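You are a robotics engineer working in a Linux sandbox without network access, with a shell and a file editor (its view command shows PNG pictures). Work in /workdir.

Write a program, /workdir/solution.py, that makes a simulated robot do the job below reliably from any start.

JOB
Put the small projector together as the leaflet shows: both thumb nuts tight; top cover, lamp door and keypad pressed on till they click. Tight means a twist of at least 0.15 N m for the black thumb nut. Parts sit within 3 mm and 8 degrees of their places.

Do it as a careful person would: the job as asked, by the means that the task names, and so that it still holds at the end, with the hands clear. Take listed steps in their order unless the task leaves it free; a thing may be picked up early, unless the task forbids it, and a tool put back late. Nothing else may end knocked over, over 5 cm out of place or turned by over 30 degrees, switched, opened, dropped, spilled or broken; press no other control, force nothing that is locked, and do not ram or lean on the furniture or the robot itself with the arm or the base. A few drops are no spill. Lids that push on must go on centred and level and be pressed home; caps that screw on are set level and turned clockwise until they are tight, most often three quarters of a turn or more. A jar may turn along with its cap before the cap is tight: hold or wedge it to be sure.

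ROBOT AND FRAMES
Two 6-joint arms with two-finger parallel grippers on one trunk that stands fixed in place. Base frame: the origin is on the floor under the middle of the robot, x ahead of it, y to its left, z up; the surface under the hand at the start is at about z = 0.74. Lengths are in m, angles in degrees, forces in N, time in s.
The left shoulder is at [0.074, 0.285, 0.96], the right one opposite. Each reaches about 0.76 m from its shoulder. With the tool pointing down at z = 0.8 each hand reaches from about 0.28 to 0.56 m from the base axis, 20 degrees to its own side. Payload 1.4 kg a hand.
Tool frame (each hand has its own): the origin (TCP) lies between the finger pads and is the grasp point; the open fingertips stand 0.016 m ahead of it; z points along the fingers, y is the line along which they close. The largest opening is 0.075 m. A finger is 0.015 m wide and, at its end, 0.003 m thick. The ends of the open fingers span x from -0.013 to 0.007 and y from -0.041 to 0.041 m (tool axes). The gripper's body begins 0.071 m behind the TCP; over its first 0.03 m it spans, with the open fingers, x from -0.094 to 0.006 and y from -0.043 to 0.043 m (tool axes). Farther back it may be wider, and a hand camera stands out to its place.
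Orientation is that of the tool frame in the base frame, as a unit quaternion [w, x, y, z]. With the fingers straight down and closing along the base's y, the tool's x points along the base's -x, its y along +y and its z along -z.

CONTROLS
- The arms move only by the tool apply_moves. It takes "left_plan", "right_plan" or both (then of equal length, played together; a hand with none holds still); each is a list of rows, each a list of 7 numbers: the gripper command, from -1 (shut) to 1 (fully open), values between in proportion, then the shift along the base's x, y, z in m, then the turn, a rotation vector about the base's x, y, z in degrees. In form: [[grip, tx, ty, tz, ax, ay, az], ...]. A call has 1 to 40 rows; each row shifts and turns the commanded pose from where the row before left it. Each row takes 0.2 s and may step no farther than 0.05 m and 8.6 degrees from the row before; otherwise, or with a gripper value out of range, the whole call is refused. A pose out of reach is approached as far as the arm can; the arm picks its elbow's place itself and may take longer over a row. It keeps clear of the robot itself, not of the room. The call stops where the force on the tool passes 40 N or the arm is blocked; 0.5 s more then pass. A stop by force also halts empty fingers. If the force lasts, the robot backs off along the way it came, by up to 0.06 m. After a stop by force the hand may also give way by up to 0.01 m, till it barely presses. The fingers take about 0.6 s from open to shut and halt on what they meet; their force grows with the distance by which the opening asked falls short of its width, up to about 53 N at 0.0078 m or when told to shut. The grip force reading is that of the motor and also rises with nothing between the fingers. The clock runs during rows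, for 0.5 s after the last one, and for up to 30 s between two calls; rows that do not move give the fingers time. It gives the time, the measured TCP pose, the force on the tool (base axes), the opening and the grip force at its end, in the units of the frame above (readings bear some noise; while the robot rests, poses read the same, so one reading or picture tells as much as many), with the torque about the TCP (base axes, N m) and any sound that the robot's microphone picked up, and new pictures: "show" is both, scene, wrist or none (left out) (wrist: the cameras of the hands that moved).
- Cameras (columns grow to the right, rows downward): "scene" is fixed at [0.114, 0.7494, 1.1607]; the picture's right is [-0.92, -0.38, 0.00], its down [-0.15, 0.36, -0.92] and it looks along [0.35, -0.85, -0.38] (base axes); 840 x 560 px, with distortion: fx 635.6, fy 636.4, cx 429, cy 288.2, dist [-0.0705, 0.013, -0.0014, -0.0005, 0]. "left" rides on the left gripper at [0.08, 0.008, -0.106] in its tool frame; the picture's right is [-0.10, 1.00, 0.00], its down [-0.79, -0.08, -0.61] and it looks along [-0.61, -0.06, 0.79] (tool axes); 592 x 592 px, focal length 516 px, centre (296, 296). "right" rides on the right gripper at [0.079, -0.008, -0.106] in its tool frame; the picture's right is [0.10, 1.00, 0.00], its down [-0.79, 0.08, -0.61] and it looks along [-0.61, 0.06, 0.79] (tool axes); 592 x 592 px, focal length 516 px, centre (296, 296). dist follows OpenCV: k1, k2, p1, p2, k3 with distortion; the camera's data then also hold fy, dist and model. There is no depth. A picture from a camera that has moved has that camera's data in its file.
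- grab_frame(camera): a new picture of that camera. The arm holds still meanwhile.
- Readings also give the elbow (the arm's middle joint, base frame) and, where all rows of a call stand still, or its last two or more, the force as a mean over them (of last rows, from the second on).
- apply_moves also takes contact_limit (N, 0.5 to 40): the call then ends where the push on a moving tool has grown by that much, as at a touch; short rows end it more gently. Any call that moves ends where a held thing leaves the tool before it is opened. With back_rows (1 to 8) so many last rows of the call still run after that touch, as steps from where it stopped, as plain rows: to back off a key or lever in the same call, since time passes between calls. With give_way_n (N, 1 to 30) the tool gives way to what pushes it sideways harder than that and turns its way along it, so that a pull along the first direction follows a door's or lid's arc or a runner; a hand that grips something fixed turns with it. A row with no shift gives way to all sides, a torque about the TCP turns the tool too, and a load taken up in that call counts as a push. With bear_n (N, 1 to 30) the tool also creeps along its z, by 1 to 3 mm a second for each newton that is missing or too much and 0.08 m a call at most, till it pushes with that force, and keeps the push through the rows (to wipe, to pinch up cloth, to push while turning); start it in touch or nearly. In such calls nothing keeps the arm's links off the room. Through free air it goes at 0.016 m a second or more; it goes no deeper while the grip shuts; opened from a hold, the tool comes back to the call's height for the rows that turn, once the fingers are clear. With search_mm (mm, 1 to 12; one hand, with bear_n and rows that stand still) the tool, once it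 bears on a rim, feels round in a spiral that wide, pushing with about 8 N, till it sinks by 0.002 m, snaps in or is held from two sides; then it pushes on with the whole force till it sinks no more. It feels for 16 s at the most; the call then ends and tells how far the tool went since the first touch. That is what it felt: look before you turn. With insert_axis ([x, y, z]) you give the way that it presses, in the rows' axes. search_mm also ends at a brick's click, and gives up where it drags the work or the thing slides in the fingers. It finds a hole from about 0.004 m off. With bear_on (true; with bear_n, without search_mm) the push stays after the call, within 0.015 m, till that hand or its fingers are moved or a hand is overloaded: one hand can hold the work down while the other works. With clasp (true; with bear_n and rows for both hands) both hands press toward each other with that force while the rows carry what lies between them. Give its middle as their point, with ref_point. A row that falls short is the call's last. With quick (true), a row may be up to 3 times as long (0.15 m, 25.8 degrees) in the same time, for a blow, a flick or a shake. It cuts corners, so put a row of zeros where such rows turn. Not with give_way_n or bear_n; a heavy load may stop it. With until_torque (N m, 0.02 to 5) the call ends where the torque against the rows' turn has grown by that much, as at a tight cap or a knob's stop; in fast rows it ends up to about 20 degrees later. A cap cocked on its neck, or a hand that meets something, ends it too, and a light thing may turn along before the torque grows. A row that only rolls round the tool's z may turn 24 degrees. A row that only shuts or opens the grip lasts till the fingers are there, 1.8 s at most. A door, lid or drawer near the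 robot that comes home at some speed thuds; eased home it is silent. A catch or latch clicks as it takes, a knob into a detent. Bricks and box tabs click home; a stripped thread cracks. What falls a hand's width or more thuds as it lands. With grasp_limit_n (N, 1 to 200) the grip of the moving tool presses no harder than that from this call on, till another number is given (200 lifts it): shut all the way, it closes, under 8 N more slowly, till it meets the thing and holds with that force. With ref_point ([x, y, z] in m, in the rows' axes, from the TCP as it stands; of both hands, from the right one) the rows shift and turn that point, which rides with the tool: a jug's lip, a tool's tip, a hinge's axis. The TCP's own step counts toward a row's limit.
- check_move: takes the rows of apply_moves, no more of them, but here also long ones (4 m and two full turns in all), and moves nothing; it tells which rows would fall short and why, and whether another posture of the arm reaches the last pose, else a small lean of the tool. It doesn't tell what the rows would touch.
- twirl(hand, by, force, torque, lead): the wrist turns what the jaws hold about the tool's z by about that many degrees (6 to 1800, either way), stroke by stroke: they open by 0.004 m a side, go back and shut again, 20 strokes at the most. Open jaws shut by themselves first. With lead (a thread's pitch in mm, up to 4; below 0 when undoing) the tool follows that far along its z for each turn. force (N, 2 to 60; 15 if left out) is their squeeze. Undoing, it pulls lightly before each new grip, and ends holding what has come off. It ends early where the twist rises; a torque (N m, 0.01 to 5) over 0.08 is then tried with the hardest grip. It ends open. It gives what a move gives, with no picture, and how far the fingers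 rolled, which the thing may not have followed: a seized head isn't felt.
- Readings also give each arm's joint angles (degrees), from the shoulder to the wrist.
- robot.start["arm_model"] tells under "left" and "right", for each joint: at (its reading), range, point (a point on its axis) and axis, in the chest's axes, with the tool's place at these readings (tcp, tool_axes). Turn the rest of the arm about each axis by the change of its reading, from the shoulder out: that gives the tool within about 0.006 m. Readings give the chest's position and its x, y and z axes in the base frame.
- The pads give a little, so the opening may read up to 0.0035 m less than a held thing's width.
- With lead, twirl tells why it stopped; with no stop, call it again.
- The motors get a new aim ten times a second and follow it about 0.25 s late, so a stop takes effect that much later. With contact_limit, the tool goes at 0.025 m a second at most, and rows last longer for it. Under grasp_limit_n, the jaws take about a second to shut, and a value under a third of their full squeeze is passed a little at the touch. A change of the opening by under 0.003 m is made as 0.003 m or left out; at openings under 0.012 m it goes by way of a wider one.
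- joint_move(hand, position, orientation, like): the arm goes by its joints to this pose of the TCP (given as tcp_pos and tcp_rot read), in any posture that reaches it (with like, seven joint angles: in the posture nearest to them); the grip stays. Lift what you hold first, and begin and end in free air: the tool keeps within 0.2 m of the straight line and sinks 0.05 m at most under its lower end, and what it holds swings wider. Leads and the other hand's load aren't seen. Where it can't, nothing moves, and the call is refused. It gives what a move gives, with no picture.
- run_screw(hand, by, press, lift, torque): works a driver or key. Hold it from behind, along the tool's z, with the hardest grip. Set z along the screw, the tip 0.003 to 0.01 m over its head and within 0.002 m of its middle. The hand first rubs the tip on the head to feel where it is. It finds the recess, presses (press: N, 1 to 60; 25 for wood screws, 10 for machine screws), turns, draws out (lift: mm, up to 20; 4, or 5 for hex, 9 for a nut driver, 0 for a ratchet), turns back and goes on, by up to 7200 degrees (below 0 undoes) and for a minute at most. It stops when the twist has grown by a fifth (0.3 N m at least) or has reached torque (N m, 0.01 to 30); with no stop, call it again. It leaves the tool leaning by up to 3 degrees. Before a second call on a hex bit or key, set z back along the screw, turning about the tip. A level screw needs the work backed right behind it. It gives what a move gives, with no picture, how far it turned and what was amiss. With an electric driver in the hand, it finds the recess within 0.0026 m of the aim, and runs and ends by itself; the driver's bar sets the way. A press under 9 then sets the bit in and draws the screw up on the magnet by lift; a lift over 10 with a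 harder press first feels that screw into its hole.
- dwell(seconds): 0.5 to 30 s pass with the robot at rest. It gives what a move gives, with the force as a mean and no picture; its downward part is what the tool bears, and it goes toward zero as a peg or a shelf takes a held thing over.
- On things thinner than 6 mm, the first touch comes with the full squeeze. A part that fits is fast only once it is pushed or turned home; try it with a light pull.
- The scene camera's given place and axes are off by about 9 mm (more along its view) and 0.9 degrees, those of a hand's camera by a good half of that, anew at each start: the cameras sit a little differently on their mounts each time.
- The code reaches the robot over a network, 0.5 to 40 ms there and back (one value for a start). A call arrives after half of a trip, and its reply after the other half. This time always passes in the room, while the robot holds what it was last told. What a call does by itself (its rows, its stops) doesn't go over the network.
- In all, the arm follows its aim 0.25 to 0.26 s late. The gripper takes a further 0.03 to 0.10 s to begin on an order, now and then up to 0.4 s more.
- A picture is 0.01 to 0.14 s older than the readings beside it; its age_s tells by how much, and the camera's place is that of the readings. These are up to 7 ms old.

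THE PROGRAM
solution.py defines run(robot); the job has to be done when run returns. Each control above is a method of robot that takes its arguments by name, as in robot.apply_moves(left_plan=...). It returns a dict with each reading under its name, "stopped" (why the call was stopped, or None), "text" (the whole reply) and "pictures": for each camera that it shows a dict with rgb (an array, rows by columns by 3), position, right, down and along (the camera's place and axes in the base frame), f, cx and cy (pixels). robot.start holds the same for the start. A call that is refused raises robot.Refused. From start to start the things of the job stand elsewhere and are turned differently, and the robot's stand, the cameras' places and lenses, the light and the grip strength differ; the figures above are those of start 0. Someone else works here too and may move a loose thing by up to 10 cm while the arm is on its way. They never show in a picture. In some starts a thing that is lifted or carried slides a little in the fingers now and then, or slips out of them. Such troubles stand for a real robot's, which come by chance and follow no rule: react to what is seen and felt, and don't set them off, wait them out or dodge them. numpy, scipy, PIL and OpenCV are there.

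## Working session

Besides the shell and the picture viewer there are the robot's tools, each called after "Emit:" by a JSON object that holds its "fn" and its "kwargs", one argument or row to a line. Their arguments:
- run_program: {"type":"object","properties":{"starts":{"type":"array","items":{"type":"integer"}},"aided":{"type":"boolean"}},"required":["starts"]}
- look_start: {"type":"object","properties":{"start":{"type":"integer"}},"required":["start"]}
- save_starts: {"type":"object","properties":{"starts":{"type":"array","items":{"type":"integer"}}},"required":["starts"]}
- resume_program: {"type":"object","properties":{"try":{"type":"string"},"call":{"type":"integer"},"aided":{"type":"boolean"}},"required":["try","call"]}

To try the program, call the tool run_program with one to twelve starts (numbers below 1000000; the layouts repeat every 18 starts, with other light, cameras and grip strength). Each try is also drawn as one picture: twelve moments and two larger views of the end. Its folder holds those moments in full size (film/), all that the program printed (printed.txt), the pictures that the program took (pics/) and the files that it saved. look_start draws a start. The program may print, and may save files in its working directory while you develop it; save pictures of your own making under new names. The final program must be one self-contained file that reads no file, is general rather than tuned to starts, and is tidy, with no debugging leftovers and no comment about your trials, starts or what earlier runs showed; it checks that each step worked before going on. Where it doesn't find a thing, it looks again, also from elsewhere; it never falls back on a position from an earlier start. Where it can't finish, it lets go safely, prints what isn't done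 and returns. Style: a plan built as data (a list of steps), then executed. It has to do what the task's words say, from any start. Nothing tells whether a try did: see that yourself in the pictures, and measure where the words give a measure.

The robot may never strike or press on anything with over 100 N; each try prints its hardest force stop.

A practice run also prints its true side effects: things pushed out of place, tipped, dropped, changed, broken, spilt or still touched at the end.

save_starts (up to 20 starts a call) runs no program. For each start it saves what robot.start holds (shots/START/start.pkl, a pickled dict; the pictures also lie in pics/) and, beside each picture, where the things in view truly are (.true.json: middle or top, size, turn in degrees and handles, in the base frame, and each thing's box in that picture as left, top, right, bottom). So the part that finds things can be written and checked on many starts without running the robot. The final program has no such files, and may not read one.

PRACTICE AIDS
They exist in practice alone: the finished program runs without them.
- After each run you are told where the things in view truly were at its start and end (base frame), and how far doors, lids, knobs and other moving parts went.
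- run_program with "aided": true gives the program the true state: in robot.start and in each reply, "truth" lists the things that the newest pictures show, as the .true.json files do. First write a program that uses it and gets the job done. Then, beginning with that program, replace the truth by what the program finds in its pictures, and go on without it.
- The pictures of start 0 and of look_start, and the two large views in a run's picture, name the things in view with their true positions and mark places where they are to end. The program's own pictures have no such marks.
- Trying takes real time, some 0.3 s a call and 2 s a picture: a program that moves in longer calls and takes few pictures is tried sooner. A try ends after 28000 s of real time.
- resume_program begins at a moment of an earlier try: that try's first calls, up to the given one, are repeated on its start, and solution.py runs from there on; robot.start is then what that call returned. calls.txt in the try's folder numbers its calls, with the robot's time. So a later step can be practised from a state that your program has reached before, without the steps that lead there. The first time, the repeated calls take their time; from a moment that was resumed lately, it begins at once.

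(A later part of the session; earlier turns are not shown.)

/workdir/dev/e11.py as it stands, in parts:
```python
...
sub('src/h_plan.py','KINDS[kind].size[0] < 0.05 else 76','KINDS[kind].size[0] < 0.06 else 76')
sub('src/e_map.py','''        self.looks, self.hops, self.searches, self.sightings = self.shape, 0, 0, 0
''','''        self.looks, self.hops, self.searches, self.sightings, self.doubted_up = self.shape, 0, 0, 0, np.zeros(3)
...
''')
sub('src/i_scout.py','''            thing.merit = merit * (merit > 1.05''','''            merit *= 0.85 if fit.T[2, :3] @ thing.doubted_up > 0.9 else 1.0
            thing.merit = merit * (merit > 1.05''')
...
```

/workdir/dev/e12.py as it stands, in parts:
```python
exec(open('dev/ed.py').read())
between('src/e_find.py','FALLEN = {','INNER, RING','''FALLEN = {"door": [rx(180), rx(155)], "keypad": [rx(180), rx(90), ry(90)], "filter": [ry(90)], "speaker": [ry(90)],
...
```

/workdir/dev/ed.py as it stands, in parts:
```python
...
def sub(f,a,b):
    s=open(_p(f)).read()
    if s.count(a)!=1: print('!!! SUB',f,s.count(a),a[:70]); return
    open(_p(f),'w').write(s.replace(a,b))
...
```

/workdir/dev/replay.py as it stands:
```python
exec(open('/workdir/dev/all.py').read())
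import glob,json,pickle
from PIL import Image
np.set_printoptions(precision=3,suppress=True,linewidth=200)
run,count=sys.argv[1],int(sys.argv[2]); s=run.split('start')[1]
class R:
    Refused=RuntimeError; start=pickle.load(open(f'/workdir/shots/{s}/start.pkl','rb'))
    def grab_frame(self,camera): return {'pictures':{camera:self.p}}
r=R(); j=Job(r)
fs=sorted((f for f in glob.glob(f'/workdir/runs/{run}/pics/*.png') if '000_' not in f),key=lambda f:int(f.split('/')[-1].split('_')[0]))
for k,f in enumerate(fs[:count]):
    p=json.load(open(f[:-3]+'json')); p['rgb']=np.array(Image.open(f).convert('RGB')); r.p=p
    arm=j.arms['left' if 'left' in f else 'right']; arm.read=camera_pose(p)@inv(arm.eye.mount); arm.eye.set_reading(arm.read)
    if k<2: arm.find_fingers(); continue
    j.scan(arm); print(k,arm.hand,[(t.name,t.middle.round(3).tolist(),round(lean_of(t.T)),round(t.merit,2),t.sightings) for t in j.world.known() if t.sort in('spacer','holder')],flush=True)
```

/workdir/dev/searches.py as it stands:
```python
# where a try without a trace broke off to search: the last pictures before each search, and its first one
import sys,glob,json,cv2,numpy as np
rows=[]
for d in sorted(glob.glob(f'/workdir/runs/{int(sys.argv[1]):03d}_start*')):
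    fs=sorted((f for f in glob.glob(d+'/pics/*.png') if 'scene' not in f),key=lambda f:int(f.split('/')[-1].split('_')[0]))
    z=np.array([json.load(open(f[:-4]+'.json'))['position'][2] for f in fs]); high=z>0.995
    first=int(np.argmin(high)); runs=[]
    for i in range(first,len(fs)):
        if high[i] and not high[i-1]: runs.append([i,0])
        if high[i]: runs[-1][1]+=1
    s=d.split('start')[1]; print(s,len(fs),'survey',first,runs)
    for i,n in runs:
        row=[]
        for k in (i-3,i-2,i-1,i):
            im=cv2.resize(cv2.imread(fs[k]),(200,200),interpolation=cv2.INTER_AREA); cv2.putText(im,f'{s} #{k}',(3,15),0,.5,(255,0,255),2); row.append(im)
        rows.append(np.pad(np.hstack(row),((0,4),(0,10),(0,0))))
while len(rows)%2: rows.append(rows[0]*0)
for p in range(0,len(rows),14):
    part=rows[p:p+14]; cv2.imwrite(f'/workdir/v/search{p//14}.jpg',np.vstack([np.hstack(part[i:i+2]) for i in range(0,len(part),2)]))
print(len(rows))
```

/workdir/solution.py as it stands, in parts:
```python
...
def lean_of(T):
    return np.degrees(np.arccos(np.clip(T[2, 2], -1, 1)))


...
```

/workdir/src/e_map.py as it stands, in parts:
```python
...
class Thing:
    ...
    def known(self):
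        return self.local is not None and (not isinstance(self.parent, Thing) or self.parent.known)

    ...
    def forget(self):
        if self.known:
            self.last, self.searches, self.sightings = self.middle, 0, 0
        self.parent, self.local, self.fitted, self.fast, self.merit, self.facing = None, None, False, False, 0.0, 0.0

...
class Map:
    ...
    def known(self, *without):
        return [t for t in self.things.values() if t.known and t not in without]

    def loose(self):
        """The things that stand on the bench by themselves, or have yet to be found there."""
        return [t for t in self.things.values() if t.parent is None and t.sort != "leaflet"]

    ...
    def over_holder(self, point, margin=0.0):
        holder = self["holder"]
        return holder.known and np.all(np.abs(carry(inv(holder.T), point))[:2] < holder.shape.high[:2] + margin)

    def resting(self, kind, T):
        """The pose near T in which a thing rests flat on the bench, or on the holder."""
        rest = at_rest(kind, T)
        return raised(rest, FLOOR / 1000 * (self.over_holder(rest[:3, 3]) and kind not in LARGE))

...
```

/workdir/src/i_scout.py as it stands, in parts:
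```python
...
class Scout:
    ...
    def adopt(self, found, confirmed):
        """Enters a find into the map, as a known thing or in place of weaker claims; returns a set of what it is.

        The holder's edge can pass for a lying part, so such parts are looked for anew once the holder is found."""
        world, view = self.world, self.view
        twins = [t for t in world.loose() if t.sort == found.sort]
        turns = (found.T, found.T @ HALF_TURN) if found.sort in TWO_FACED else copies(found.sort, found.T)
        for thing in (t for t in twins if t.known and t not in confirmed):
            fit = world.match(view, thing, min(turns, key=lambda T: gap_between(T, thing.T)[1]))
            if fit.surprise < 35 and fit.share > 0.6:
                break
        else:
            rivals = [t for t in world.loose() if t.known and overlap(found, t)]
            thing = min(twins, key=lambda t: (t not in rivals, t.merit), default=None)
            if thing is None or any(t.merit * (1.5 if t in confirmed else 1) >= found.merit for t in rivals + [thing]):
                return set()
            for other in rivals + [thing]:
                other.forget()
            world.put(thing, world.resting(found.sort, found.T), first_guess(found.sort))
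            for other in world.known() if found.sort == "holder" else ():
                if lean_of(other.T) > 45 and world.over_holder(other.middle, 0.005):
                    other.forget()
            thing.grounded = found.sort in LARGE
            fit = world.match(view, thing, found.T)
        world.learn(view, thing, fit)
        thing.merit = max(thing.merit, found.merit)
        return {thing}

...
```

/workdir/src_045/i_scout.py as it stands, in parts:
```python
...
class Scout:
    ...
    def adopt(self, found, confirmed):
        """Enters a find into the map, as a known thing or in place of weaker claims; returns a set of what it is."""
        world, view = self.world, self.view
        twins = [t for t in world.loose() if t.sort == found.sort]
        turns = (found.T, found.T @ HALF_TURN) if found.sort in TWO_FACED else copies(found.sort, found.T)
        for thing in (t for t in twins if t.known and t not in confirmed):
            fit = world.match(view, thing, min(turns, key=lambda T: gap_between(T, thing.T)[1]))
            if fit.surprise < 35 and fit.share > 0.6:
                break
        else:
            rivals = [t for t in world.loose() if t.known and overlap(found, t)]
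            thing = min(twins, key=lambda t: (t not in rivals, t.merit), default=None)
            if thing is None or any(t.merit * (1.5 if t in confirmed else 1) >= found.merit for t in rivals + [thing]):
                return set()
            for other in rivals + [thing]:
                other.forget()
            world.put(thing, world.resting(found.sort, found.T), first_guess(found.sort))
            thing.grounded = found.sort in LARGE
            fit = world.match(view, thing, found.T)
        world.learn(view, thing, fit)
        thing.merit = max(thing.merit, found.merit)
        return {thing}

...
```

```bash
cd /workdir; cat > /tmp/fix.py <<'E'
exec(open('dev/ed.py').read())
sub('src/i_scout.py','''returns a set of what it is.

        The holder's edge can pass for a lying part, so such parts are looked for anew once the holder is found."""
''','''returns a set of what it is."""
''')
sub('src/i_scout.py','''            for other in world.known() if found.sort == "holder" else ():
                if lean_of(other.T) > 45 and world.over_holder(other.middle, 0.005):
                    other.forget()
''','''            if found.sort == "holder":
                world.clear_holder()
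''')
sub('src/e_map.py','''    def resting(self, kind, T):
''','''    def clear_holder(self):
        """Forgets the parts that seem to lie on the holder, whose edge can pass for one, so that they are looked for anew."""
        for thing in self.loose():
            if thing.known and lean_of(thing.T) > 45 and self.over_holder(thing.middle, 0.005):
                thing.forget()

    def resting(self, kind, T):
''')
E
python /tmp/fix.py; ./mk.sh; cp -r src src_046; cp solution.py /tmp/solution_046.py; diff /tmp/solution_043.py solution.py; python -c "import solution; print('ok')"; timeout 200 python dev/replay.py 045_start530 8 | cut -c1-230
```

```text
1168a1169,1178
>     def over_holder(self, point, margin=0.0):
>         holder = self["holder"]
>         return holder.known and np.all(np.abs(carry(inv(holder.T), point))[:2] < holder.shape.high[:2] + margin)
> 
>     def clear_holder(self):
>         """Forgets the parts that seem to lie on the holder, whose edge can pass for one, so that they are looked for anew."""
>         for thing in self.loose():
>             if thing.known and lean_of(thing.T) > 45 and self.over_holder(thing.middle, 0.005):
>                 thing.forget()
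> 
1171,1173c1181,1182
<         rest, holder = at_rest(kind, T), self["holder"]
<         on_holder = holder.known and np.all(np.abs(carry(inv(holder.T), rest[:3, 3]))[:2] < holder.shape.high[:2])
<         return raised(rest, FLOOR / 1000 * (on_holder and kind not in LARGE))
---
>         rest = at_rest(kind, T)
>         return raised(rest, FLOOR / 1000 * (self.over_holder(rest[:3, 3]) and kind not in LARGE))
2171a2181
> UPENDED = np.array([3, 3, 1, 1, 1, 1])
2230a2241,2249
>     def check_way_up(self, thing):
>         """Makes sure from the last picture, a close one, which end of a standing thumb nut is up; from afar both look alike."""
>         world, view, middle = self.world, self.view, flat(*thing.kind.middle)
>         over, others = thing.T @ middle @ pose((0, 0, 0), rx(180)) @ inv(middle), world.others(view, thing)
>         as_taken, turned = (world.match(view, world.trial(thing, T, UPENDED), T, others=others).share for T in (thing.T, over))
>         if turned > max(0.55, as_taken + 0.15):
>             world.put(thing, over, UPENDED)
>             raise Trouble(f"the {thing.kind.title} stands on its other end")
> 
2310a2330,2331
>             if found.sort == "holder":
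>                 world.clear_holder()
2324c2345,2346
<         models = {t.sort: t for t in world.loose() if t not in settled and not (t in confirmed and t.merit > 1.5)}
---
>         sought = [t for t in world.loose() if t not in settled and not (t in confirmed and t.merit > 1.5)]
>         models = {t.sort: t for t in sorted(sought, key=lambda t: (t.fallen, t.last is not None))}
2454a2477,2478
>         if thing.sort == "nut" and abs(thing.T[2, 2]) > 0.9:
>             self.check_way_up(thing)
ok
2 right [('spacer 1', [0.45, -0.308, 0.746], 90, np.float64(1.52), 1)]
3 right [('spacer 1', [0.453, -0.302, 0.746], 90, np.float64(1.52), 1), ('spacer 2', [0.435, 0.074, 0.754], 0, np.float64(2.01), 1)]
4 right [('holder', [0.421, -0.261, 0.749], 0, np.float64(2.5), 1), ('spacer 2', [0.435, 0.075, 0.754], 0, np.float64(2.01), 1)]
5 right [('holder', [0.421, -0.26, 0.749], 0, np.float64(2.5), 2), ('spacer 1', [0.402, -0.014, 0.755], 0, np.float64(1.9), 1), ('spacer 2', [0.435, 0.077, 0.753], 0, np.float64(2.01), 2)]
6 right [('holder', [0.421, -0.257, 0.749], 0, np.float64(2.5), 2), ('spacer 1', [0.4, -0.011, 0.755], 0, np.float64(1.9), 1), ('spacer 2', [0.433, 0.08, 0.753], 0, np.float64(2.01), 2)]
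7 left [('holder', [0.421, -0.261, 0.749], 0, np.float64(2.5), 2), ('spacer 1', [0.402, -0.015, 0.755], 0, np.float64(1.9), 1), ('spacer 2', [0.435, 0.075, 0.753], 0, np.float64(2.01), 2)]
```

Emit:
{"fn": "run_program", "kwargs": {
  "starts": [531,532,533,534,535,536,537,538,539,540,541,542]
}}

```text
start 531: the program ran to its end; ended at 1423 s after 952 calls; force stops 0; side effects: none; picture: runs/047_start531/film.png
truly, at the start (base frame, m): projector bottom case middle [0.496, -0.174, 0.764], turned 166.0 degrees; optical unit middle [0.338, -0.586, 0.761], turned 162.0 degrees; colour wheel cassette middle [0.341, -0.403, 0.771], turned -7.0 degrees; lamp cartridge middle [0.514, -0.571, 0.764], turned -162.0 degrees; exhaust fan middle [0.29, -0.223, 0.765], turned 99.0 degrees; lamp blower middle [0.302, -0.126, 0.748], turned 162.0 degrees; ballast card middle [0.408, -0.38, 0.762], turned 165.0 degrees; mains board middle [0.572, -0.369, 0.752], turned 71.0 degrees; small loudspeaker middle [0.484, -0.336, 0.755], turned -151.0 degrees; pleated filter middle [0.351, -0.319, 0.769], turned -7.0 degrees; video board middle [0.388, 0.021, 0.748], turned -86.0 degrees; board spacer middle [0.341, -0.258, 0.752], turned 69.0 degrees; board spacer middle [0.479, -0.396, 0.752], turned -62.0 degrees; black thumb nut middle [0.363, 0.129, 0.749], turned 28.0 degrees; black thumb nut middle [0.304, 0.163, 0.749], turned 15.0 degrees; projector top cover middle [0.522, 0.1, 0.761], turned -85.0 degrees
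truly, at the end (base frame, m): projector bottom case middle [0.468, -0.177, 0.764], turned 105.0 degrees; projector top cover middle [0.468, -0.177, 0.786], turned 105.0 degrees; lamp door middle [0.513, -0.212, 0.81], turned -74.0 degrees; keypad middle [0.427, -0.157, 0.807], turned 105.0 degrees; slotted module holder middle [0.34, -0.402, 0.748], turned -97.0 degrees
The projector is put together.

start 532: the program ran to its end; ended at 1326 s after 892 calls; force stops 0; side effects: none; picture: runs/047_start532/film.png
truly, at the start (base frame, m): projector bottom case middle [0.445, -0.05, 0.764], turned -90.0 degrees; optical unit middle [0.444, -0.214, 0.761], turned -88.0 degrees; colour wheel cassette middle [0.331, -0.294, 0.771], turned 0.0 degrees; lamp cartridge middle [0.568, -0.22, 0.764], turned 42.0 degrees; exhaust fan middle [0.305, -0.457, 0.765], turned -8.0 degrees; lamp blower middle [0.318, -0.109, 0.748], turned -55.0 degrees; ballast card middle [0.474, -0.324, 0.758], turned 32.0 degrees; mains board middle [0.414, -0.52, 0.752], turned 99.0 degrees; small loudspeaker middle [0.563, -0.328, 0.755], turned -65.0 degrees; pleated filter middle [0.33, -0.21, 0.769], turned 0.0 degrees; video board middle [0.579, -0.006, 0.748], turned 85.0 degrees; board spacer middle [0.387, 0.088, 0.752], turned 98.0 degrees; board spacer middle [0.369, 0.167, 0.752], turned -121.0 degrees; black thumb nut middle [0.323, 0.031, 0.749], turned 172.0 degrees; black thumb nut middle [0.347, 0.307, 0.749], turned 65.0 degrees; projector top cover middle [0.542, 0.188, 0.761], turned 85.0 degrees
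truly, at the end (base frame, m): projector bottom case middle [0.446, -0.079, 0.764], turned 120.0 degrees; projector top cover middle [0.446, -0.079, 0.786], turned 120.0 degrees; lamp door middle [0.498, -0.101, 0.81], turned 120.0 degrees; keypad middle [0.4, -0.07, 0.807], turned -60.0 degrees; slotted module holder middle [0.33, -0.294, 0.748], turned -89.0 degrees
The projector is put together.

start 533: the program ran to its end; ended at 1532 s after 1054 calls; force stops 0; side effects: none; picture: runs/047_start533/film.png
truly, at the start (base frame, m): projector bottom case middle [0.607, -0.149, 0.764], turned -160.0 degrees; optical unit middle [0.677, -0.541, 0.761], turned 29.0 degrees; colour wheel cassette middle [0.425, -0.355, 0.771], turned 0.0 degrees; lamp cartridge middle [0.578, -0.523, 0.764], turned 23.0 degrees; exhaust fan middle [0.427, -0.511, 0.765], turned -163.0 degrees; lamp blower middle [0.644, -0.431, 0.748], turned 1.0 degrees; ballast card middle [0.362, -0.457, 0.758], turned 133.0 degrees; mains board middle [0.633, -0.312, 0.752], turned 89.0 degrees; small loudspeaker middle [0.531, -0.445, 0.755], turned -14.0 degrees; pleated filter middle [0.425, -0.271, 0.769], turned 0.0 degrees; video board middle [0.382, 0.091, 0.748], turned -100.0 degrees; board spacer middle [0.371, -0.227, 0.752], turned -20.0 degrees; board spacer middle [0.386, -0.108, 0.752], turned -157.0 degrees; black thumb nut middle [0.36, 0.218, 0.749], turned -151.0 degrees; black thumb nut middle [0.445, 0.332, 0.749], turned 145.0 degrees; projector top cover middle [0.631, 0.148, 0.761], turned -6.0 degrees
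truly, at the end (base frame, m): projector bottom case middle [0.459, -0.101, 0.764], turned 105.0 degrees; projector top cover middle [0.459, -0.101, 0.786], turned 105.0 degrees; lamp door middle [0.504, -0.137, 0.81], turned -75.0 degrees; keypad middle [0.418, -0.081, 0.807], turned 105.0 degrees; slotted module holder middle [0.424, -0.355, 0.748], turned -90.0 degrees
The projector is put together.

start 534: the program ran to its end; ended at 1346 s after 925 calls; force stops 0; side effects: none; picture: runs/047_start534/film.png
truly, at the start (base frame, m): projector bottom case middle [0.522, -0.073, 0.764], turned 0.0 degrees; optical unit middle [0.48, -0.29, 0.761], turned -63.0 degrees; colour wheel cassette middle [0.359, -0.352, 0.771], turned -2.0 degrees; lamp cartridge middle [0.35, -0.202, 0.764], turned -5.0 degrees; exhaust fan middle [0.647, -0.315, 0.765], turned -43.0 degrees; lamp blower middle [0.496, -0.455, 0.748], turned -162.0 degrees; ballast card middle [0.484, -0.369, 0.758], turned -14.0 degrees; mains board middle [0.641, -0.222, 0.752], turned -109.0 degrees; small loudspeaker middle [0.377, -0.535, 0.755], turned 7.0 degrees; pleated filter middle [0.362, -0.268, 0.769], turned -2.0 degrees; video board middle [0.43, 0.088, 0.748], turned -58.0 degrees; board spacer middle [0.561, -0.182, 0.752], turned 31.0 degrees; board spacer middle [0.354, -0.079, 0.752], turned 124.0 degrees; black thumb nut middle [0.336, 0.036, 0.749], turned 159.0 degrees; black thumb nut middle [0.321, 0.115, 0.749], turned 11.0 degrees; projector top cover middle [0.593, 0.174, 0.761], turned 83.0 degrees
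truly, at the end (base frame, m): projector bottom case middle [0.417, -0.096, 0.764], turned 75.0 degrees; projector top cover middle [0.417, -0.096, 0.786], turned 75.0 degrees; lamp door middle [0.438, -0.15, 0.81], turned 75.0 degrees; keypad middle [0.391, -0.058, 0.807], turned -105.0 degrees; slotted module holder middle [0.358, -0.351, 0.748], turned -92.0 degrees
The projector is put together.

start 535: the program ran to its end; ended at 1469 s after 1034 calls; force stops 0; side effects: none; picture: runs/047_start535/film.png
truly, at the start (base frame, m): projector bottom case middle [0.589, -0.061, 0.764], turned 92.0 degrees; optical unit middle [0.537, -0.242, 0.761], turned -51.0 degrees; colour wheel cassette middle [0.401, -0.291, 0.771], turned 3.0 degrees; lamp cartridge middle [0.693, -0.372, 0.764], turned -6.0 degrees; exhaust fan middle [0.496, -0.365, 0.765], turned 144.0 degrees; lamp blower middle [0.413, -0.487, 0.748], turned 56.0 degrees; ballast card middle [0.581, -0.422, 0.758], turned -102.0 degrees; mains board middle [0.706, -0.242, 0.752], turned 81.0 degrees; small loudspeaker middle [0.452, 0.007, 0.755], turned -104.0 degrees; pleated filter middle [0.397, -0.207, 0.769], turned 3.0 degrees; video board middle [0.47, 0.134, 0.748], turned -72.0 degrees; board spacer middle [0.378, 0.232, 0.752], turned 161.0 degrees; board spacer middle [0.378, -0.041, 0.752], turned -90.0 degrees; black thumb nut middle [0.708, -0.043, 0.749], turned 71.0 degrees; black thumb nut middle [0.529, 0.348, 0.749], turned -129.0 degrees; projector top cover middle [0.631, 0.184, 0.761], turned -102.0 degrees
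truly, at the end (base frame, m): projector bottom case middle [0.382, -0.088, 0.764], turned -151.0 degrees; optical unit middle [0.328, -0.065, 0.769], turned -151.0 degrees; projector top cover middle [0.382, -0.088, 0.786], turned -151.0 degrees; lamp door middle [0.405, -0.036, 0.81], turned 29.0 degrees; keypad middle [0.372, -0.133, 0.807], turned 29.0 degrees; slotted module holder middle [0.4, -0.291, 0.748], turned -87.0 degrees
The projector is put together.

start 536: the program ran to its end; ended at 2312 s after 1664 calls; force stops 0; side effects: mini cover is still touched; picture: runs/047_start536/film.png
truly, at the start (base frame, m): projector bottom case middle [0.669, 0.039, 0.764], turned 173.0 degrees; optical unit middle [0.486, 0.009, 0.761], turned -137.0 degrees; colour wheel cassette middle [0.475, -0.255, 0.771], turned 0.0 degrees; lamp cartridge middle [0.808, -0.338, 0.764], turned 147.0 degrees; exhaust fan middle [0.596, -0.176, 0.765], turned 49.0 degrees; lamp blower middle [0.722, -0.367, 0.748], turned 175.0 degrees; ballast card middle [0.508, -0.389, 0.758], turned -62.0 degrees; mains board middle [0.755, -0.174, 0.752], turned -116.0 degrees; small loudspeaker middle [0.428, -0.083, 0.755], turned -42.0 degrees; pleated filter middle [0.475, -0.171, 0.769], turned 0.0 degrees; video board middle [0.535, 0.228, 0.748], turned -79.0 degrees; board spacer middle [0.535, -0.129, 0.752], turned -91.0 degrees; board spacer middle [0.434, 0.133, 0.752], turned -59.0 degrees; black thumb nut middle [0.505, 0.108, 0.749], turned -86.0 degrees; black thumb nut middle [0.529, 0.35, 0.749], turned -51.0 degrees; projector top cover middle [0.686, 0.284, 0.761], turned -101.0 degrees
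truly, at the end (base frame, m): projector bottom case middle [0.493, 0.19, 0.764], turned 91.0 degrees; optical unit middle [0.539, 0.225, 0.769], turned 91.0 degrees; colour wheel cassette middle [0.521, 0.182, 0.771], turned 1.0 degrees; lamp cartridge middle [0.528, 0.145, 0.773], turned -89.0 degrees; exhaust fan middle [0.528, 0.109, 0.779], turned 164.0 degrees; lamp blower middle [0.466, 0.124, 0.756], turned 91.0 degrees; ballast card middle [0.431, 0.13, 0.766], turned 90.0 degrees; mains board middle [0.457, 0.21, 0.76], turned 91.0 degrees; small loudspeaker middle [0.456, 0.28, 0.763], turned 1.0 degrees; pleated filter middle [0.52, 0.279, 0.769], turned -179.0 degrees; video board middle [0.457, 0.211, 0.786], turned -89.0 degrees; black thumb nut middle [0.456, 0.262, 0.789], turned 24.0 degrees; black thumb nut middle [0.457, 0.159, 0.789], turned -158.0 degrees; projector top cover middle [0.557, 0.172, 0.814], turned 107.0 degrees; lamp door middle [0.452, 0.385, 0.749], turned -67.0 degrees; keypad middle [0.536, 0.433, 0.746], turned -112.0 degrees
Could not put on the top cover: the bottom case is not where it was. Neither this nor the 5 steps after it are done.
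Could not take the hands clear: something is in the way of the right hand.

start 537: the program ran to its end; ended at 1433 s after 986 calls; force stops 0; side effects: none; picture: runs/047_start537/film.png
truly, at the start (base frame, m): projector bottom case middle [0.582, -0.067, 0.764], turned 94.0 degrees; optical unit middle [0.458, -0.251, 0.761], turned 149.0 degrees; colour wheel cassette middle [0.352, -0.301, 0.771], turned 4.0 degrees; lamp cartridge middle [0.33, -0.481, 0.764], turned 124.0 degrees; exhaust fan middle [0.477, -0.4, 0.765], turned -36.0 degrees; lamp blower middle [0.611, -0.429, 0.748], turned 93.0 degrees; ballast card middle [0.476, -0.459, 0.758], turned -147.0 degrees; mains board middle [0.701, -0.272, 0.752], turned -6.0 degrees; small loudspeaker middle [0.534, -0.266, 0.755], turned -104.0 degrees; pleated filter middle [0.346, -0.217, 0.769], turned 4.0 degrees; video board middle [0.454, 0.179, 0.748], turned 69.0 degrees; board spacer middle [0.543, 0.112, 0.752], turned 79.0 degrees; board spacer middle [0.313, -0.158, 0.752], turned 94.0 degrees; black thumb nut middle [0.445, -0.148, 0.749], turned 111.0 degrees; black thumb nut middle [0.463, -0.094, 0.749], turned -79.0 degrees; projector top cover middle [0.647, 0.34, 0.761], turned 175.0 degrees
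truly, at the end (base frame, m): projector bottom case middle [0.444, -0.059, 0.764], turned 120.0 degrees; optical unit middle [0.467, -0.006, 0.769], turned 120.0 degrees; colour wheel cassette middle [0.473, -0.052, 0.771], turned 30.0 degrees; lamp cartridge middle [0.497, -0.082, 0.772], turned -60.0 degrees; video board middle [0.403, -0.058, 0.786], turned -60.0 degrees; projector top cover middle [0.444, -0.059, 0.786], turned 120.0 degrees; lamp door middle [0.497, -0.082, 0.81], turned -60.0 degrees; keypad middle [0.399, -0.05, 0.807], turned -60.0 degrees; slotted module holder middle [0.351, -0.301, 0.748], turned -86.0 degrees
The projector is put together.

start 538: the program ran to its end; ended at 1486 s after 1013 calls; force stops 0; side effects: none; picture: runs/047_start538/film.png
truly, at the start (base frame, m): projector bottom case middle [0.584, -0.033, 0.764], turned -88.0 degrees; optical unit middle [0.565, -0.199, 0.761], turned 3.0 degrees; colour wheel cassette middle [0.468, -0.291, 0.771], turned 6.0 degrees; lamp cartridge middle [0.638, -0.402, 0.764], turned -92.0 degrees; exhaust fan middle [0.556, -0.296, 0.765], turned 117.0 degrees; lamp blower middle [0.572, -0.374, 0.748], turned 178.0 degrees; ballast card middle [0.507, -0.351, 0.766], turned -77.0 degrees; mains board middle [0.701, -0.275, 0.752], turned 96.0 degrees; small loudspeaker middle [0.37, -0.428, 0.755], turned -22.0 degrees; pleated filter middle [0.459, -0.208, 0.769], turned 6.0 degrees; video board middle [0.518, 0.182, 0.748], turned -103.0 degrees; board spacer middle [0.713, -0.07, 0.752], turned -151.0 degrees; board spacer middle [0.394, -0.2, 0.752], turned -56.0 degrees; black thumb nut middle [0.452, 0.019, 0.749], turned 33.0 degrees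; black thumb nut middle [0.458, -0.129, 0.749], turned 178.0 degrees; projector top cover middle [0.704, 0.23, 0.761], turned -134.0 degrees
truly, at the end (base frame, m): projector bottom case middle [0.471, -0.537, 0.764], turned 75.0 degrees; projector top cover middle [0.471, -0.537, 0.786], turned 75.0 degrees; lamp door middle [0.492, -0.59, 0.81], turned -104.0 degrees; keypad middle [0.444, -0.499, 0.807], turned -105.0 degrees; slotted module holder middle [0.468, -0.291, 0.748], turned -84.0 degrees
The projector is put together.

start 539: the program ran to its end; ended at 1473 s after 1023 calls; force stops 0; side effects: none; picture: runs/047_start539/film.png
truly, at the start (base frame, m): projector bottom case middle [0.517, -0.063, 0.764], turned -89.0 degrees; optical unit middle [0.558, -0.247, 0.761], turned -67.0 degrees; colour wheel cassette middle [0.431, -0.31, 0.771], turned 2.0 degrees; lamp cartridge middle [0.716, -0.281, 0.764], turned -1.0 degrees; exhaust fan middle [0.42, -0.465, 0.765], turned 46.0 degrees; lamp blower middle [0.592, -0.359, 0.748], turned 72.0 degrees; ballast card middle [0.367, -0.258, 0.758], turned -90.0 degrees; mains board middle [0.693, -0.106, 0.752], turned 143.0 degrees; small loudspeaker middle [0.528, -0.387, 0.755], turned -43.0 degrees; pleated filter middle [0.428, -0.226, 0.769], turned 2.0 degrees; video board middle [0.458, 0.155, 0.748], turned -94.0 degrees; board spacer middle [0.388, -0.163, 0.752], turned -153.0 degrees; board spacer middle [0.542, 0.121, 0.752], turned -133.0 degrees; black thumb nut middle [0.392, -0.067, 0.749], turned -143.0 degrees; black thumb nut middle [0.361, 0.321, 0.749], turned -9.0 degrees; projector top cover middle [0.605, 0.308, 0.761], turned 81.0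 degrees
truly, at the end (base frame, m): projector bottom case middle [0.445, -0.052, 0.764], turned 91.0 degrees; projector top cover middle [0.445, -0.052, 0.786], turned 91.0 degrees; lamp door middle [0.479, -0.098, 0.81], turned 91.0 degrees; keypad middle [0.409, -0.022, 0.807], turned -90.0 degrees; slotted module holder middle [0.43, -0.31, 0.748], turned -87.0 degrees
The projector is put together.

start 540: the program ran to its end; ended at 1250 s after 879 calls; force stops 0; side effects: none; picture: runs/047_start540/film.png
truly, at the start (base frame, m): projector bottom case middle [0.421, -0.072, 0.764], turned -96.0 degrees; optical unit middle [0.386, -0.263, 0.761], turned 63.0 degrees; colour wheel cassette middle [0.275, -0.355, 0.771], turned 0.0 degrees; lamp cartridge middle [0.458, -0.535, 0.764], turned 36.0 degrees; exhaust fan middle [0.565, -0.481, 0.765], turned -16.0 degrees; lamp blower middle [0.558, -0.351, 0.748], turned 33.0 degrees; ballast card middle [0.303, -0.2, 0.758], turned -75.0 degrees; mains board middle [0.432, -0.411, 0.752], turned 102.0 degrees; small loudspeaker middle [0.499, -0.239, 0.755], turned 51.0 degrees; pleated filter middle [0.275, -0.271, 0.769], turned 0.0 degrees; video board middle [0.316, 0.122, 0.748], turned -92.0 degrees; board spacer middle [0.57, -0.13, 0.752], turned -97.0 degrees; board spacer middle [0.307, -0.001, 0.752], turned -175.0 degrees; black thumb nut middle [0.539, -0.036, 0.749], turned -8.0 degrees; black thumb nut middle [0.29, 0.217, 0.749], turned -119.0 degrees; projector top cover middle [0.451, 0.198, 0.761], turned 81.0 degrees
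truly, at the end (base frame, m): projector bottom case middle [0.422, -0.068, 0.764], turned 92.0 degrees; projector top cover middle [0.422, -0.068, 0.786], turned 92.0 degrees; lamp door middle [0.457, -0.113, 0.81], turned 92.0 degrees; keypad middle [0.386, -0.039, 0.807], turned -89.0 degrees; slotted module holder middle [0.274, -0.355, 0.748], turned -90.0 degrees
The projector is put together.

start 541: the program ran to its end; ended at 1879 s after 1277 calls; force stops 0; side effects: none; picture: runs/047_start541/film.png
truly, at the start (base frame, m): projector bottom case middle [0.685, 0.087, 0.764], turned -107.0 degrees; optical unit middle [0.619, -0.088, 0.761], turned -85.0 degrees; colour wheel cassette middle [0.474, -0.106, 0.771], turned 3.0 degrees; lamp cartridge middle [0.64, -0.37, 0.764], turned 122.0 degrees; exhaust fan middle [0.727, -0.098, 0.765], turned 117.0 degrees; lamp blower middle [0.543, -0.357, 0.748], turned 70.0 degrees; ballast card middle [0.582, -0.251, 0.758], turned 68.0 degrees; mains board middle [0.668, -0.231, 0.752], turned -6.0 degrees; small loudspeaker middle [0.534, 0.1, 0.755], turned 141.0 degrees; pleated filter middle [0.47, -0.022, 0.769], turned 3.0 degrees; video board middle [0.533, 0.298, 0.748], turned -96.0 degrees; board spacer middle [0.505, 0.141, 0.752], turned 110.0 degrees; board spacer middle [0.502, -0.287, 0.752], turned -167.0 degrees; black thumb nut middle [0.467, 0.078, 0.749], turned -27.0 degrees; black thumb nut middle [0.44, 0.144, 0.749], turned -86.0 degrees; projector top cover middle [0.792, 0.363, 0.761], turned 159.0 degrees
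truly, at the end (base frame, m): projector bottom case middle [0.491, 0.289, 0.764], turned 88.0 degrees; projector top cover middle [0.491, 0.289, 0.786], turned 88.0 degrees; lamp door middle [0.524, 0.242, 0.81], turned 88.0 degrees; keypad middle [0.457, 0.32, 0.807], turned 88.0 degrees
The projector is put together.

start 542: the program ran to its end; ended at 1455 s after 999 calls; force stops 0; side effects: none; picture: runs/047_start542/film.png
truly, at the start (base frame, m): projector bottom case middle [0.545, -0.1, 0.764], turned -90.0 degrees; optical unit middle [0.699, -0.087, 0.761], turned 41.0 degrees; colour wheel cassette middle [0.447, -0.358, 0.771], turned 3.0 degrees; lamp cartridge middle [0.401, -0.574, 0.764], turned -111.0 degrees; exhaust fan middle [0.407, -0.226, 0.765], turned 28.0 degrees; lamp blower middle [0.603, -0.474, 0.748], turned 122.0 degrees; ballast card middle [0.732, -0.295, 0.758], turned -15.0 degrees; mains board middle [0.567, -0.352, 0.752], turned 7.0 degrees; small loudspeaker middle [0.534, -0.232, 0.755], turned 1.0 degrees; pleated filter middle [0.443, -0.274, 0.769], turned 3.0 degrees; video board middle [0.508, 0.1, 0.748], turned -109.0 degrees; board spacer middle [0.409, -0.078, 0.752], turned -41.0 degrees; board spacer middle [0.529, -0.284, 0.752], turned 72.0 degrees; black thumb nut middle [0.406, -0.03, 0.749], turned -151.0 degrees; black thumb nut middle [0.416, 0.272, 0.749], turned -77.0 degrees; projector top cover middle [0.685, 0.142, 0.761], turned -81.0 degrees
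truly, at the end (base frame, m): projector bottom case middle [0.437, -0.071, 0.764], turned 92.0 degrees; projector top cover middle [0.437, -0.071, 0.786], turned 92.0 degrees; lamp door middle [0.473, -0.116, 0.81], turned 92.0 degrees; keypad middle [0.401, -0.042, 0.807], turned 92.0 degrees; slotted module holder middle [0.446, -0.358, 0.748], turned -87.0 degrees
The projector is put together.
```

```bash
cd /workdir; python dev/slips.py 47; python dev/searches.py 47; ls runs/047_start536/pics/*.png | xargs -n1 basename | sort -n | tr '\n' ' ' | sed 's/.png//g'; cat > /tmp/m.py <<'E'
import numpy as np
R={531:((.468,-.177,105),(.513,-.212,-74),(.427,-.157,105)),532:((.446,-.079,120),(.498,-.101,120),(.4,-.07,-60)),533:((.459,-.101,105),(.504,-.137,-75),(.418,-.081,105)),
534:((.417,-.096,75),(.438,-.15,75),(.391,-.058,-105)),535:((.382,-.088,-151),(.405,-.036,29),(.372,-.133,29)),537:((.444,-.059,120),(.497,-.082,-60),(.399,-.05,-60)),
538:((.471,-.537,75),(.492,-.59,-104),(.444,-.499,-105)),539:((.445,-.052,91),(.479,-.098,91),(.409,-.022,-90)),540:((.422,-.068,92),(.457,-.113,92),(.386,-.039,-89)),
541:((.491,.289,88),(.524,.242,88),(.457,.32,88)),542:((.437,-.071,92),(.473,-.116,92),(.401,-.042,92))}
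print()
for s,(c,d,k) in R.items():
    a=np.radians(c[2]); M=np.array([[np.cos(a),np.sin(a)],[-np.sin(a),np.cos(a)]])
    print(s,[(round(float(np.linalg.norm(M@(np.array(p[:2])-c[:2])*1000-w)),1),(p[2]-c[2]+90)%180-90) for p,w in((d,(-46,-34)),(k,(30,35)))])
E
python /tmp/m.py
```

```text
531 []
532 [77, 79]
533 [22]
534 []
535 []
536 [124]
537 [48, 152]
538 []
539 []
540 []
541 [92, 101, 146]
542 []
9
531 171 survey 24 [[60, 1], [131, 2]]
532 161 survey 21 [[25, 2]]
533 196 survey 18 [[20, 1], [28, 2], [158, 2], [166, 2]]
534 166 survey 16 [[24, 2], [140, 1]]
535 194 survey 21 [[33, 2], [132, 1], [137, 2]]
536 350 survey 16 [[28, 2], [99, 1], [178, 4], [186, 4], [202, 2], [210, 2], [218, 2], [226, 2], [234, 2], [242, 2], [250, 2], [258, 2], [266, 2], [274, 2], [282, 2], [290, 2], [298, 2], [306, 2], [314, 2], [322, 2]]
537 178 survey 18 [[34, 2], [50, 1], [53, 2]]
538 183 survey 21 [[142, 2], [174, 1]]
539 181 survey 17 [[25, 2], [75, 1], [112, 1]]
540 160 survey 23 []
541 230 survey 14 [[26, 2], [36, 2], [125, 1], [200, 2]]
542 178 survey 14 [[26, 2], [144, 2]]
46
000_left 000_right 000_scene 006_left 007_right 011_left 015_left 019_left 023_left 027_left 033_right 037_right 040_right 044_right 047_right 051_right 054_right 061_left 068_left 072_left 081_left 086_left 095_left 099_left 107_left 111_left 120_left 125_left 133_left 136_left 140_left 143_left 152_left 156_left 164_left 170_right 177_right 180_right 189_right 196_left 202_left 205_left 209_left 221_left 225_left 232_left 235_left 244_left 247_left 255_left 259_left 263_left 272_left 277_right 287_right 290_right 299_right 304_left 311_left 314_left 318_left 331_left 337_right 345_right 348_right 354_right 357_right 365_right 368_right 374_right 377_right 386_right 391_left 398_left 402_left 405_left 417_left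 423_right 431_right 434_right 441_right 447_left 455_left 459_left 463_left 476_left 481_right 487_right 492_right 499_right 504_left 512_left 520_left 524_left 532_left 538_right 545_right 548_right 555_right 557_right 563_right 568_left 575_left 579_left 582_left 594_left 599_right 606_right 609_right 617_right 622_left 629_left 634_left 637_left 645_left 650_right 657_right 661_right 670_right 675_left 681_left 684_left 687_left 699_left 703_left 709_left 712_left 716_left 728_left 733_right 740_right 744_right 752_right 757_left 765_left 769_left 773_left 786_left 789_left 797_left 800_left 804_left 814_left 817_left 825_left 829_left 833_left 838_left 853_left 856_left 857_left 866_left 875_left 883_left 891_left 899_left 907_left 916_left 924_left 932_left 941_left 950_left 956_left 960_left 964_left 968_left 983_left 986_left 987_left 995_left 1003_left 1012_left 1020_left 1028_left 1036_left 1044_left 1052_left 1061_left 1069_left 1079_left 1082_left 1085_left 1090_right 1095_left 1102_left 1105_left 1112_left 1116_left 1119_left 1126_right 1129_right 1132_right 1139_right 1142_right 1149_right 1152_right 1160_right 1164_right 1166_right 1170_right 1172_right 1177_right 1179_right 1187_left 1190_right 1193_right 1195_right 1199_right 1201_right 1206_right 1208_right 1215_left 1218_right 1221_right 1223_right 1227_right 1229_right 1233_right 1235_right 1242_left 1245_right 1248_right 1250_right 1255_right 1257_right 1261_right 1263_right 1270_left 1273_right 1276_right 1278_right 1282_right 1284_right 1288_right 1290_right 1297_left 1300_right 1303_right 1305_right 1309_right 1311_right 1315_right 1317_right 1324_left 1327_right 1331_right 1333_right 1337_right 1339_right 1343_right 1345_right 1352_left 1355_right 1358_right 1360_right 1364_right 1366_right 1370_right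 1372_right 1379_left 1382_right 1385_right 1387_right 1391_right 1393_right 1398_right 1400_right 1407_left 1410_right 1414_right 1416_right 1420_right 1422_right 1426_right 1428_right 1435_left 1438_right 1442_right 1444_right 1449_right 1451_right 1456_right 1458_right 1465_left 1468_right 1471_right 1473_right 1477_right 1479_right 1483_right 1485_right 1492_left 1495_right 1500_right 1502_right 1506_right 1508_right 1513_right 1515_right 1522_left 1525_right 1528_right 1530_right 1534_right 1536_right 1540_right 1542_right 1549_left 1552_right 1555_right 1557_right 1561_right 1563_right 1567_right 1569_right 1576_left 1579_right 1582_right 1584_right 1589_right 1591_right 1595_right 1597_right 1604_left 1607_right 1610_right 1612_right 1617_right 1619_right 1624_right 1626_right 1631_right 1637_right 1643_right 1648_right 1653_right 1658_right 1664_right 1669_right 1674_right 1679_right 1684_right 1690_right 1697_right 1702_right 1707_right 1712_right 1717_right 1722_right 1727_right 1732_right 
531 [(0.7, 1), (0.6, 0)]
532 [(0.9, 0), (0.9, 0)]
533 [(0.4, 0), (0.6, 0)]
534 [(0.8, 0), (0.1, 0)]
535 [(0.7, 0), (0.7, 0)]
537 [(0.6, 0), (0.6, 0)]
538 [(0.2, 1), (1.0, 0)]
539 [(1.0, 0), (0.8, -1)]
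540 [(0.6, 0), (0.2, -1)]
541 [(0.6, 0), (0.2, 0)]
542 [(0.5, 0), (0.2, 0)]
```

View /workdir/runs/047_start536/film.png

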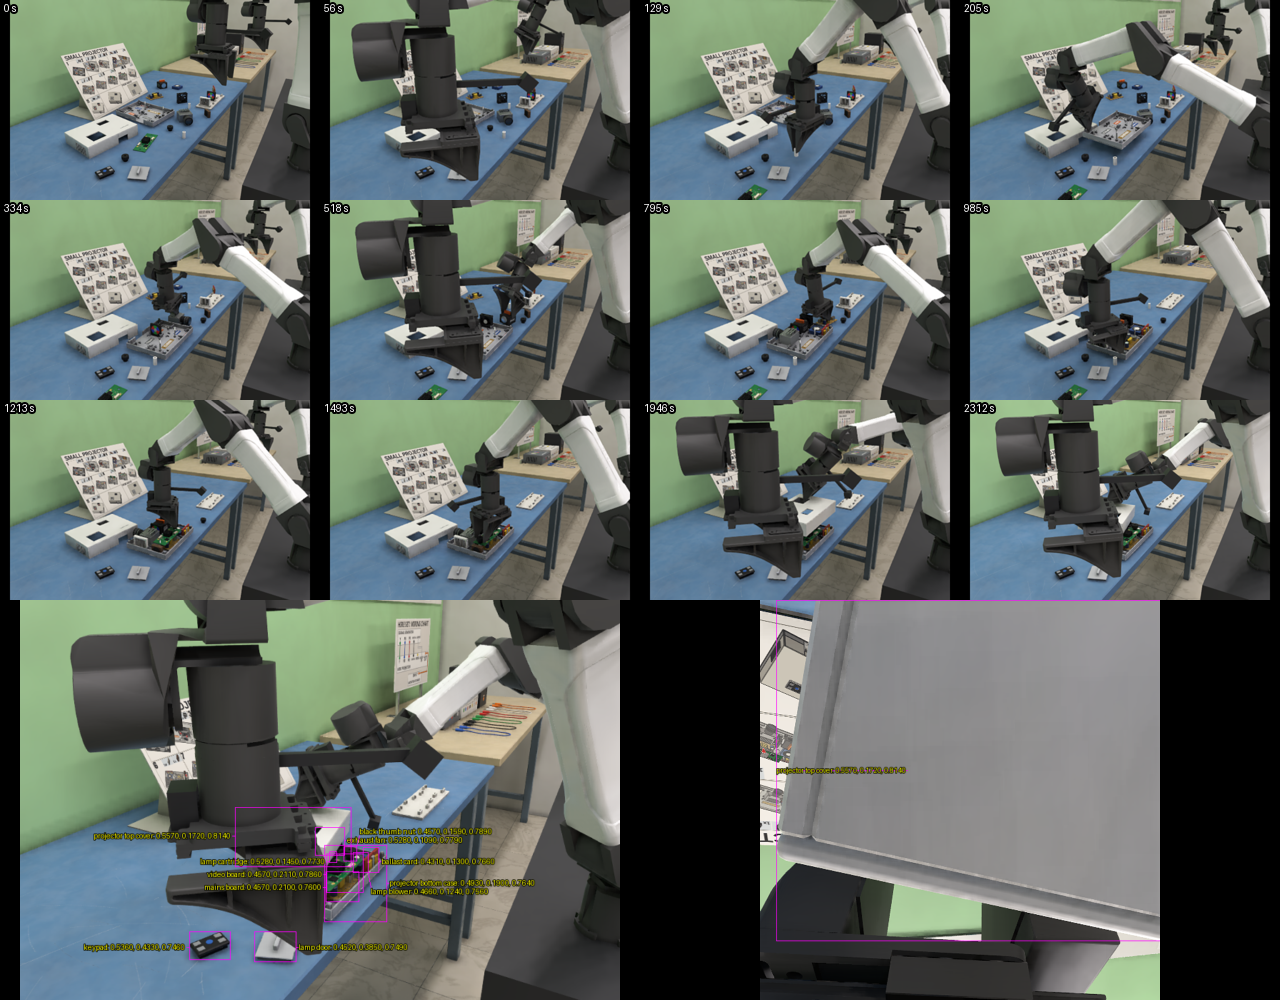

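View /workdir/v/b.jpg

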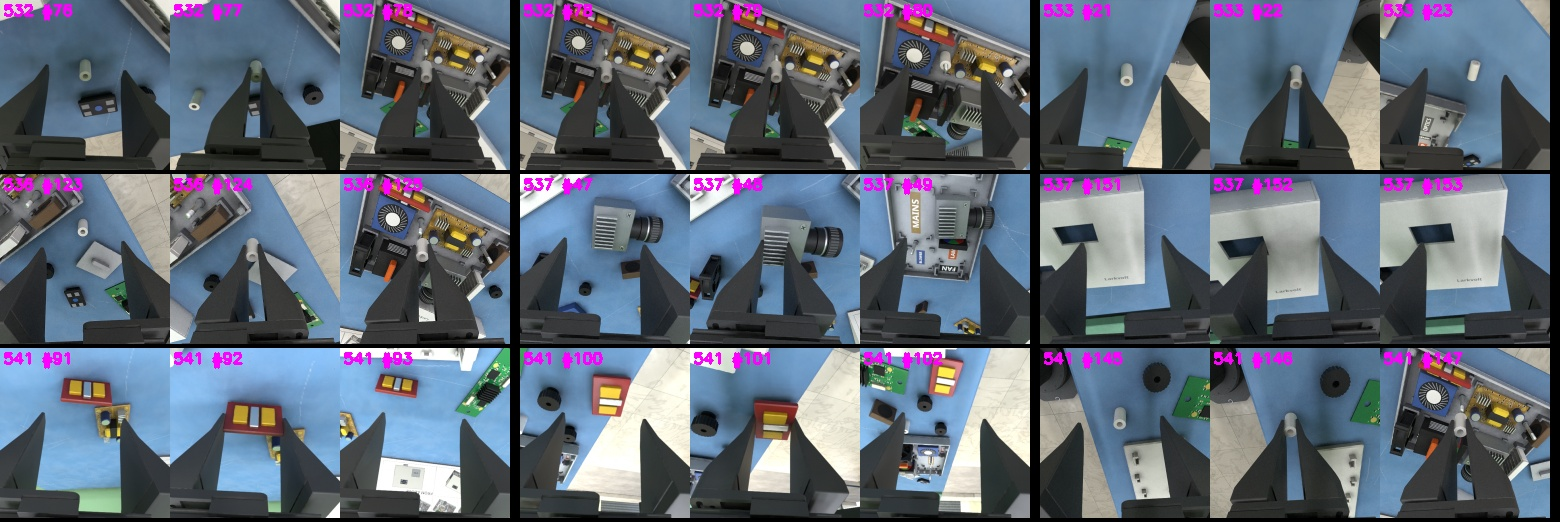

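```bash
cd /workdir && cmp solution.py /tmp/solution_046.py && echo "same as tested build"; python3 -c "import ast;ast.parse(open('/workdir/solution.py').read());print('parses')"; wc -l solution.py
```

```text
same as tested build
parses
2969 solution.py
```

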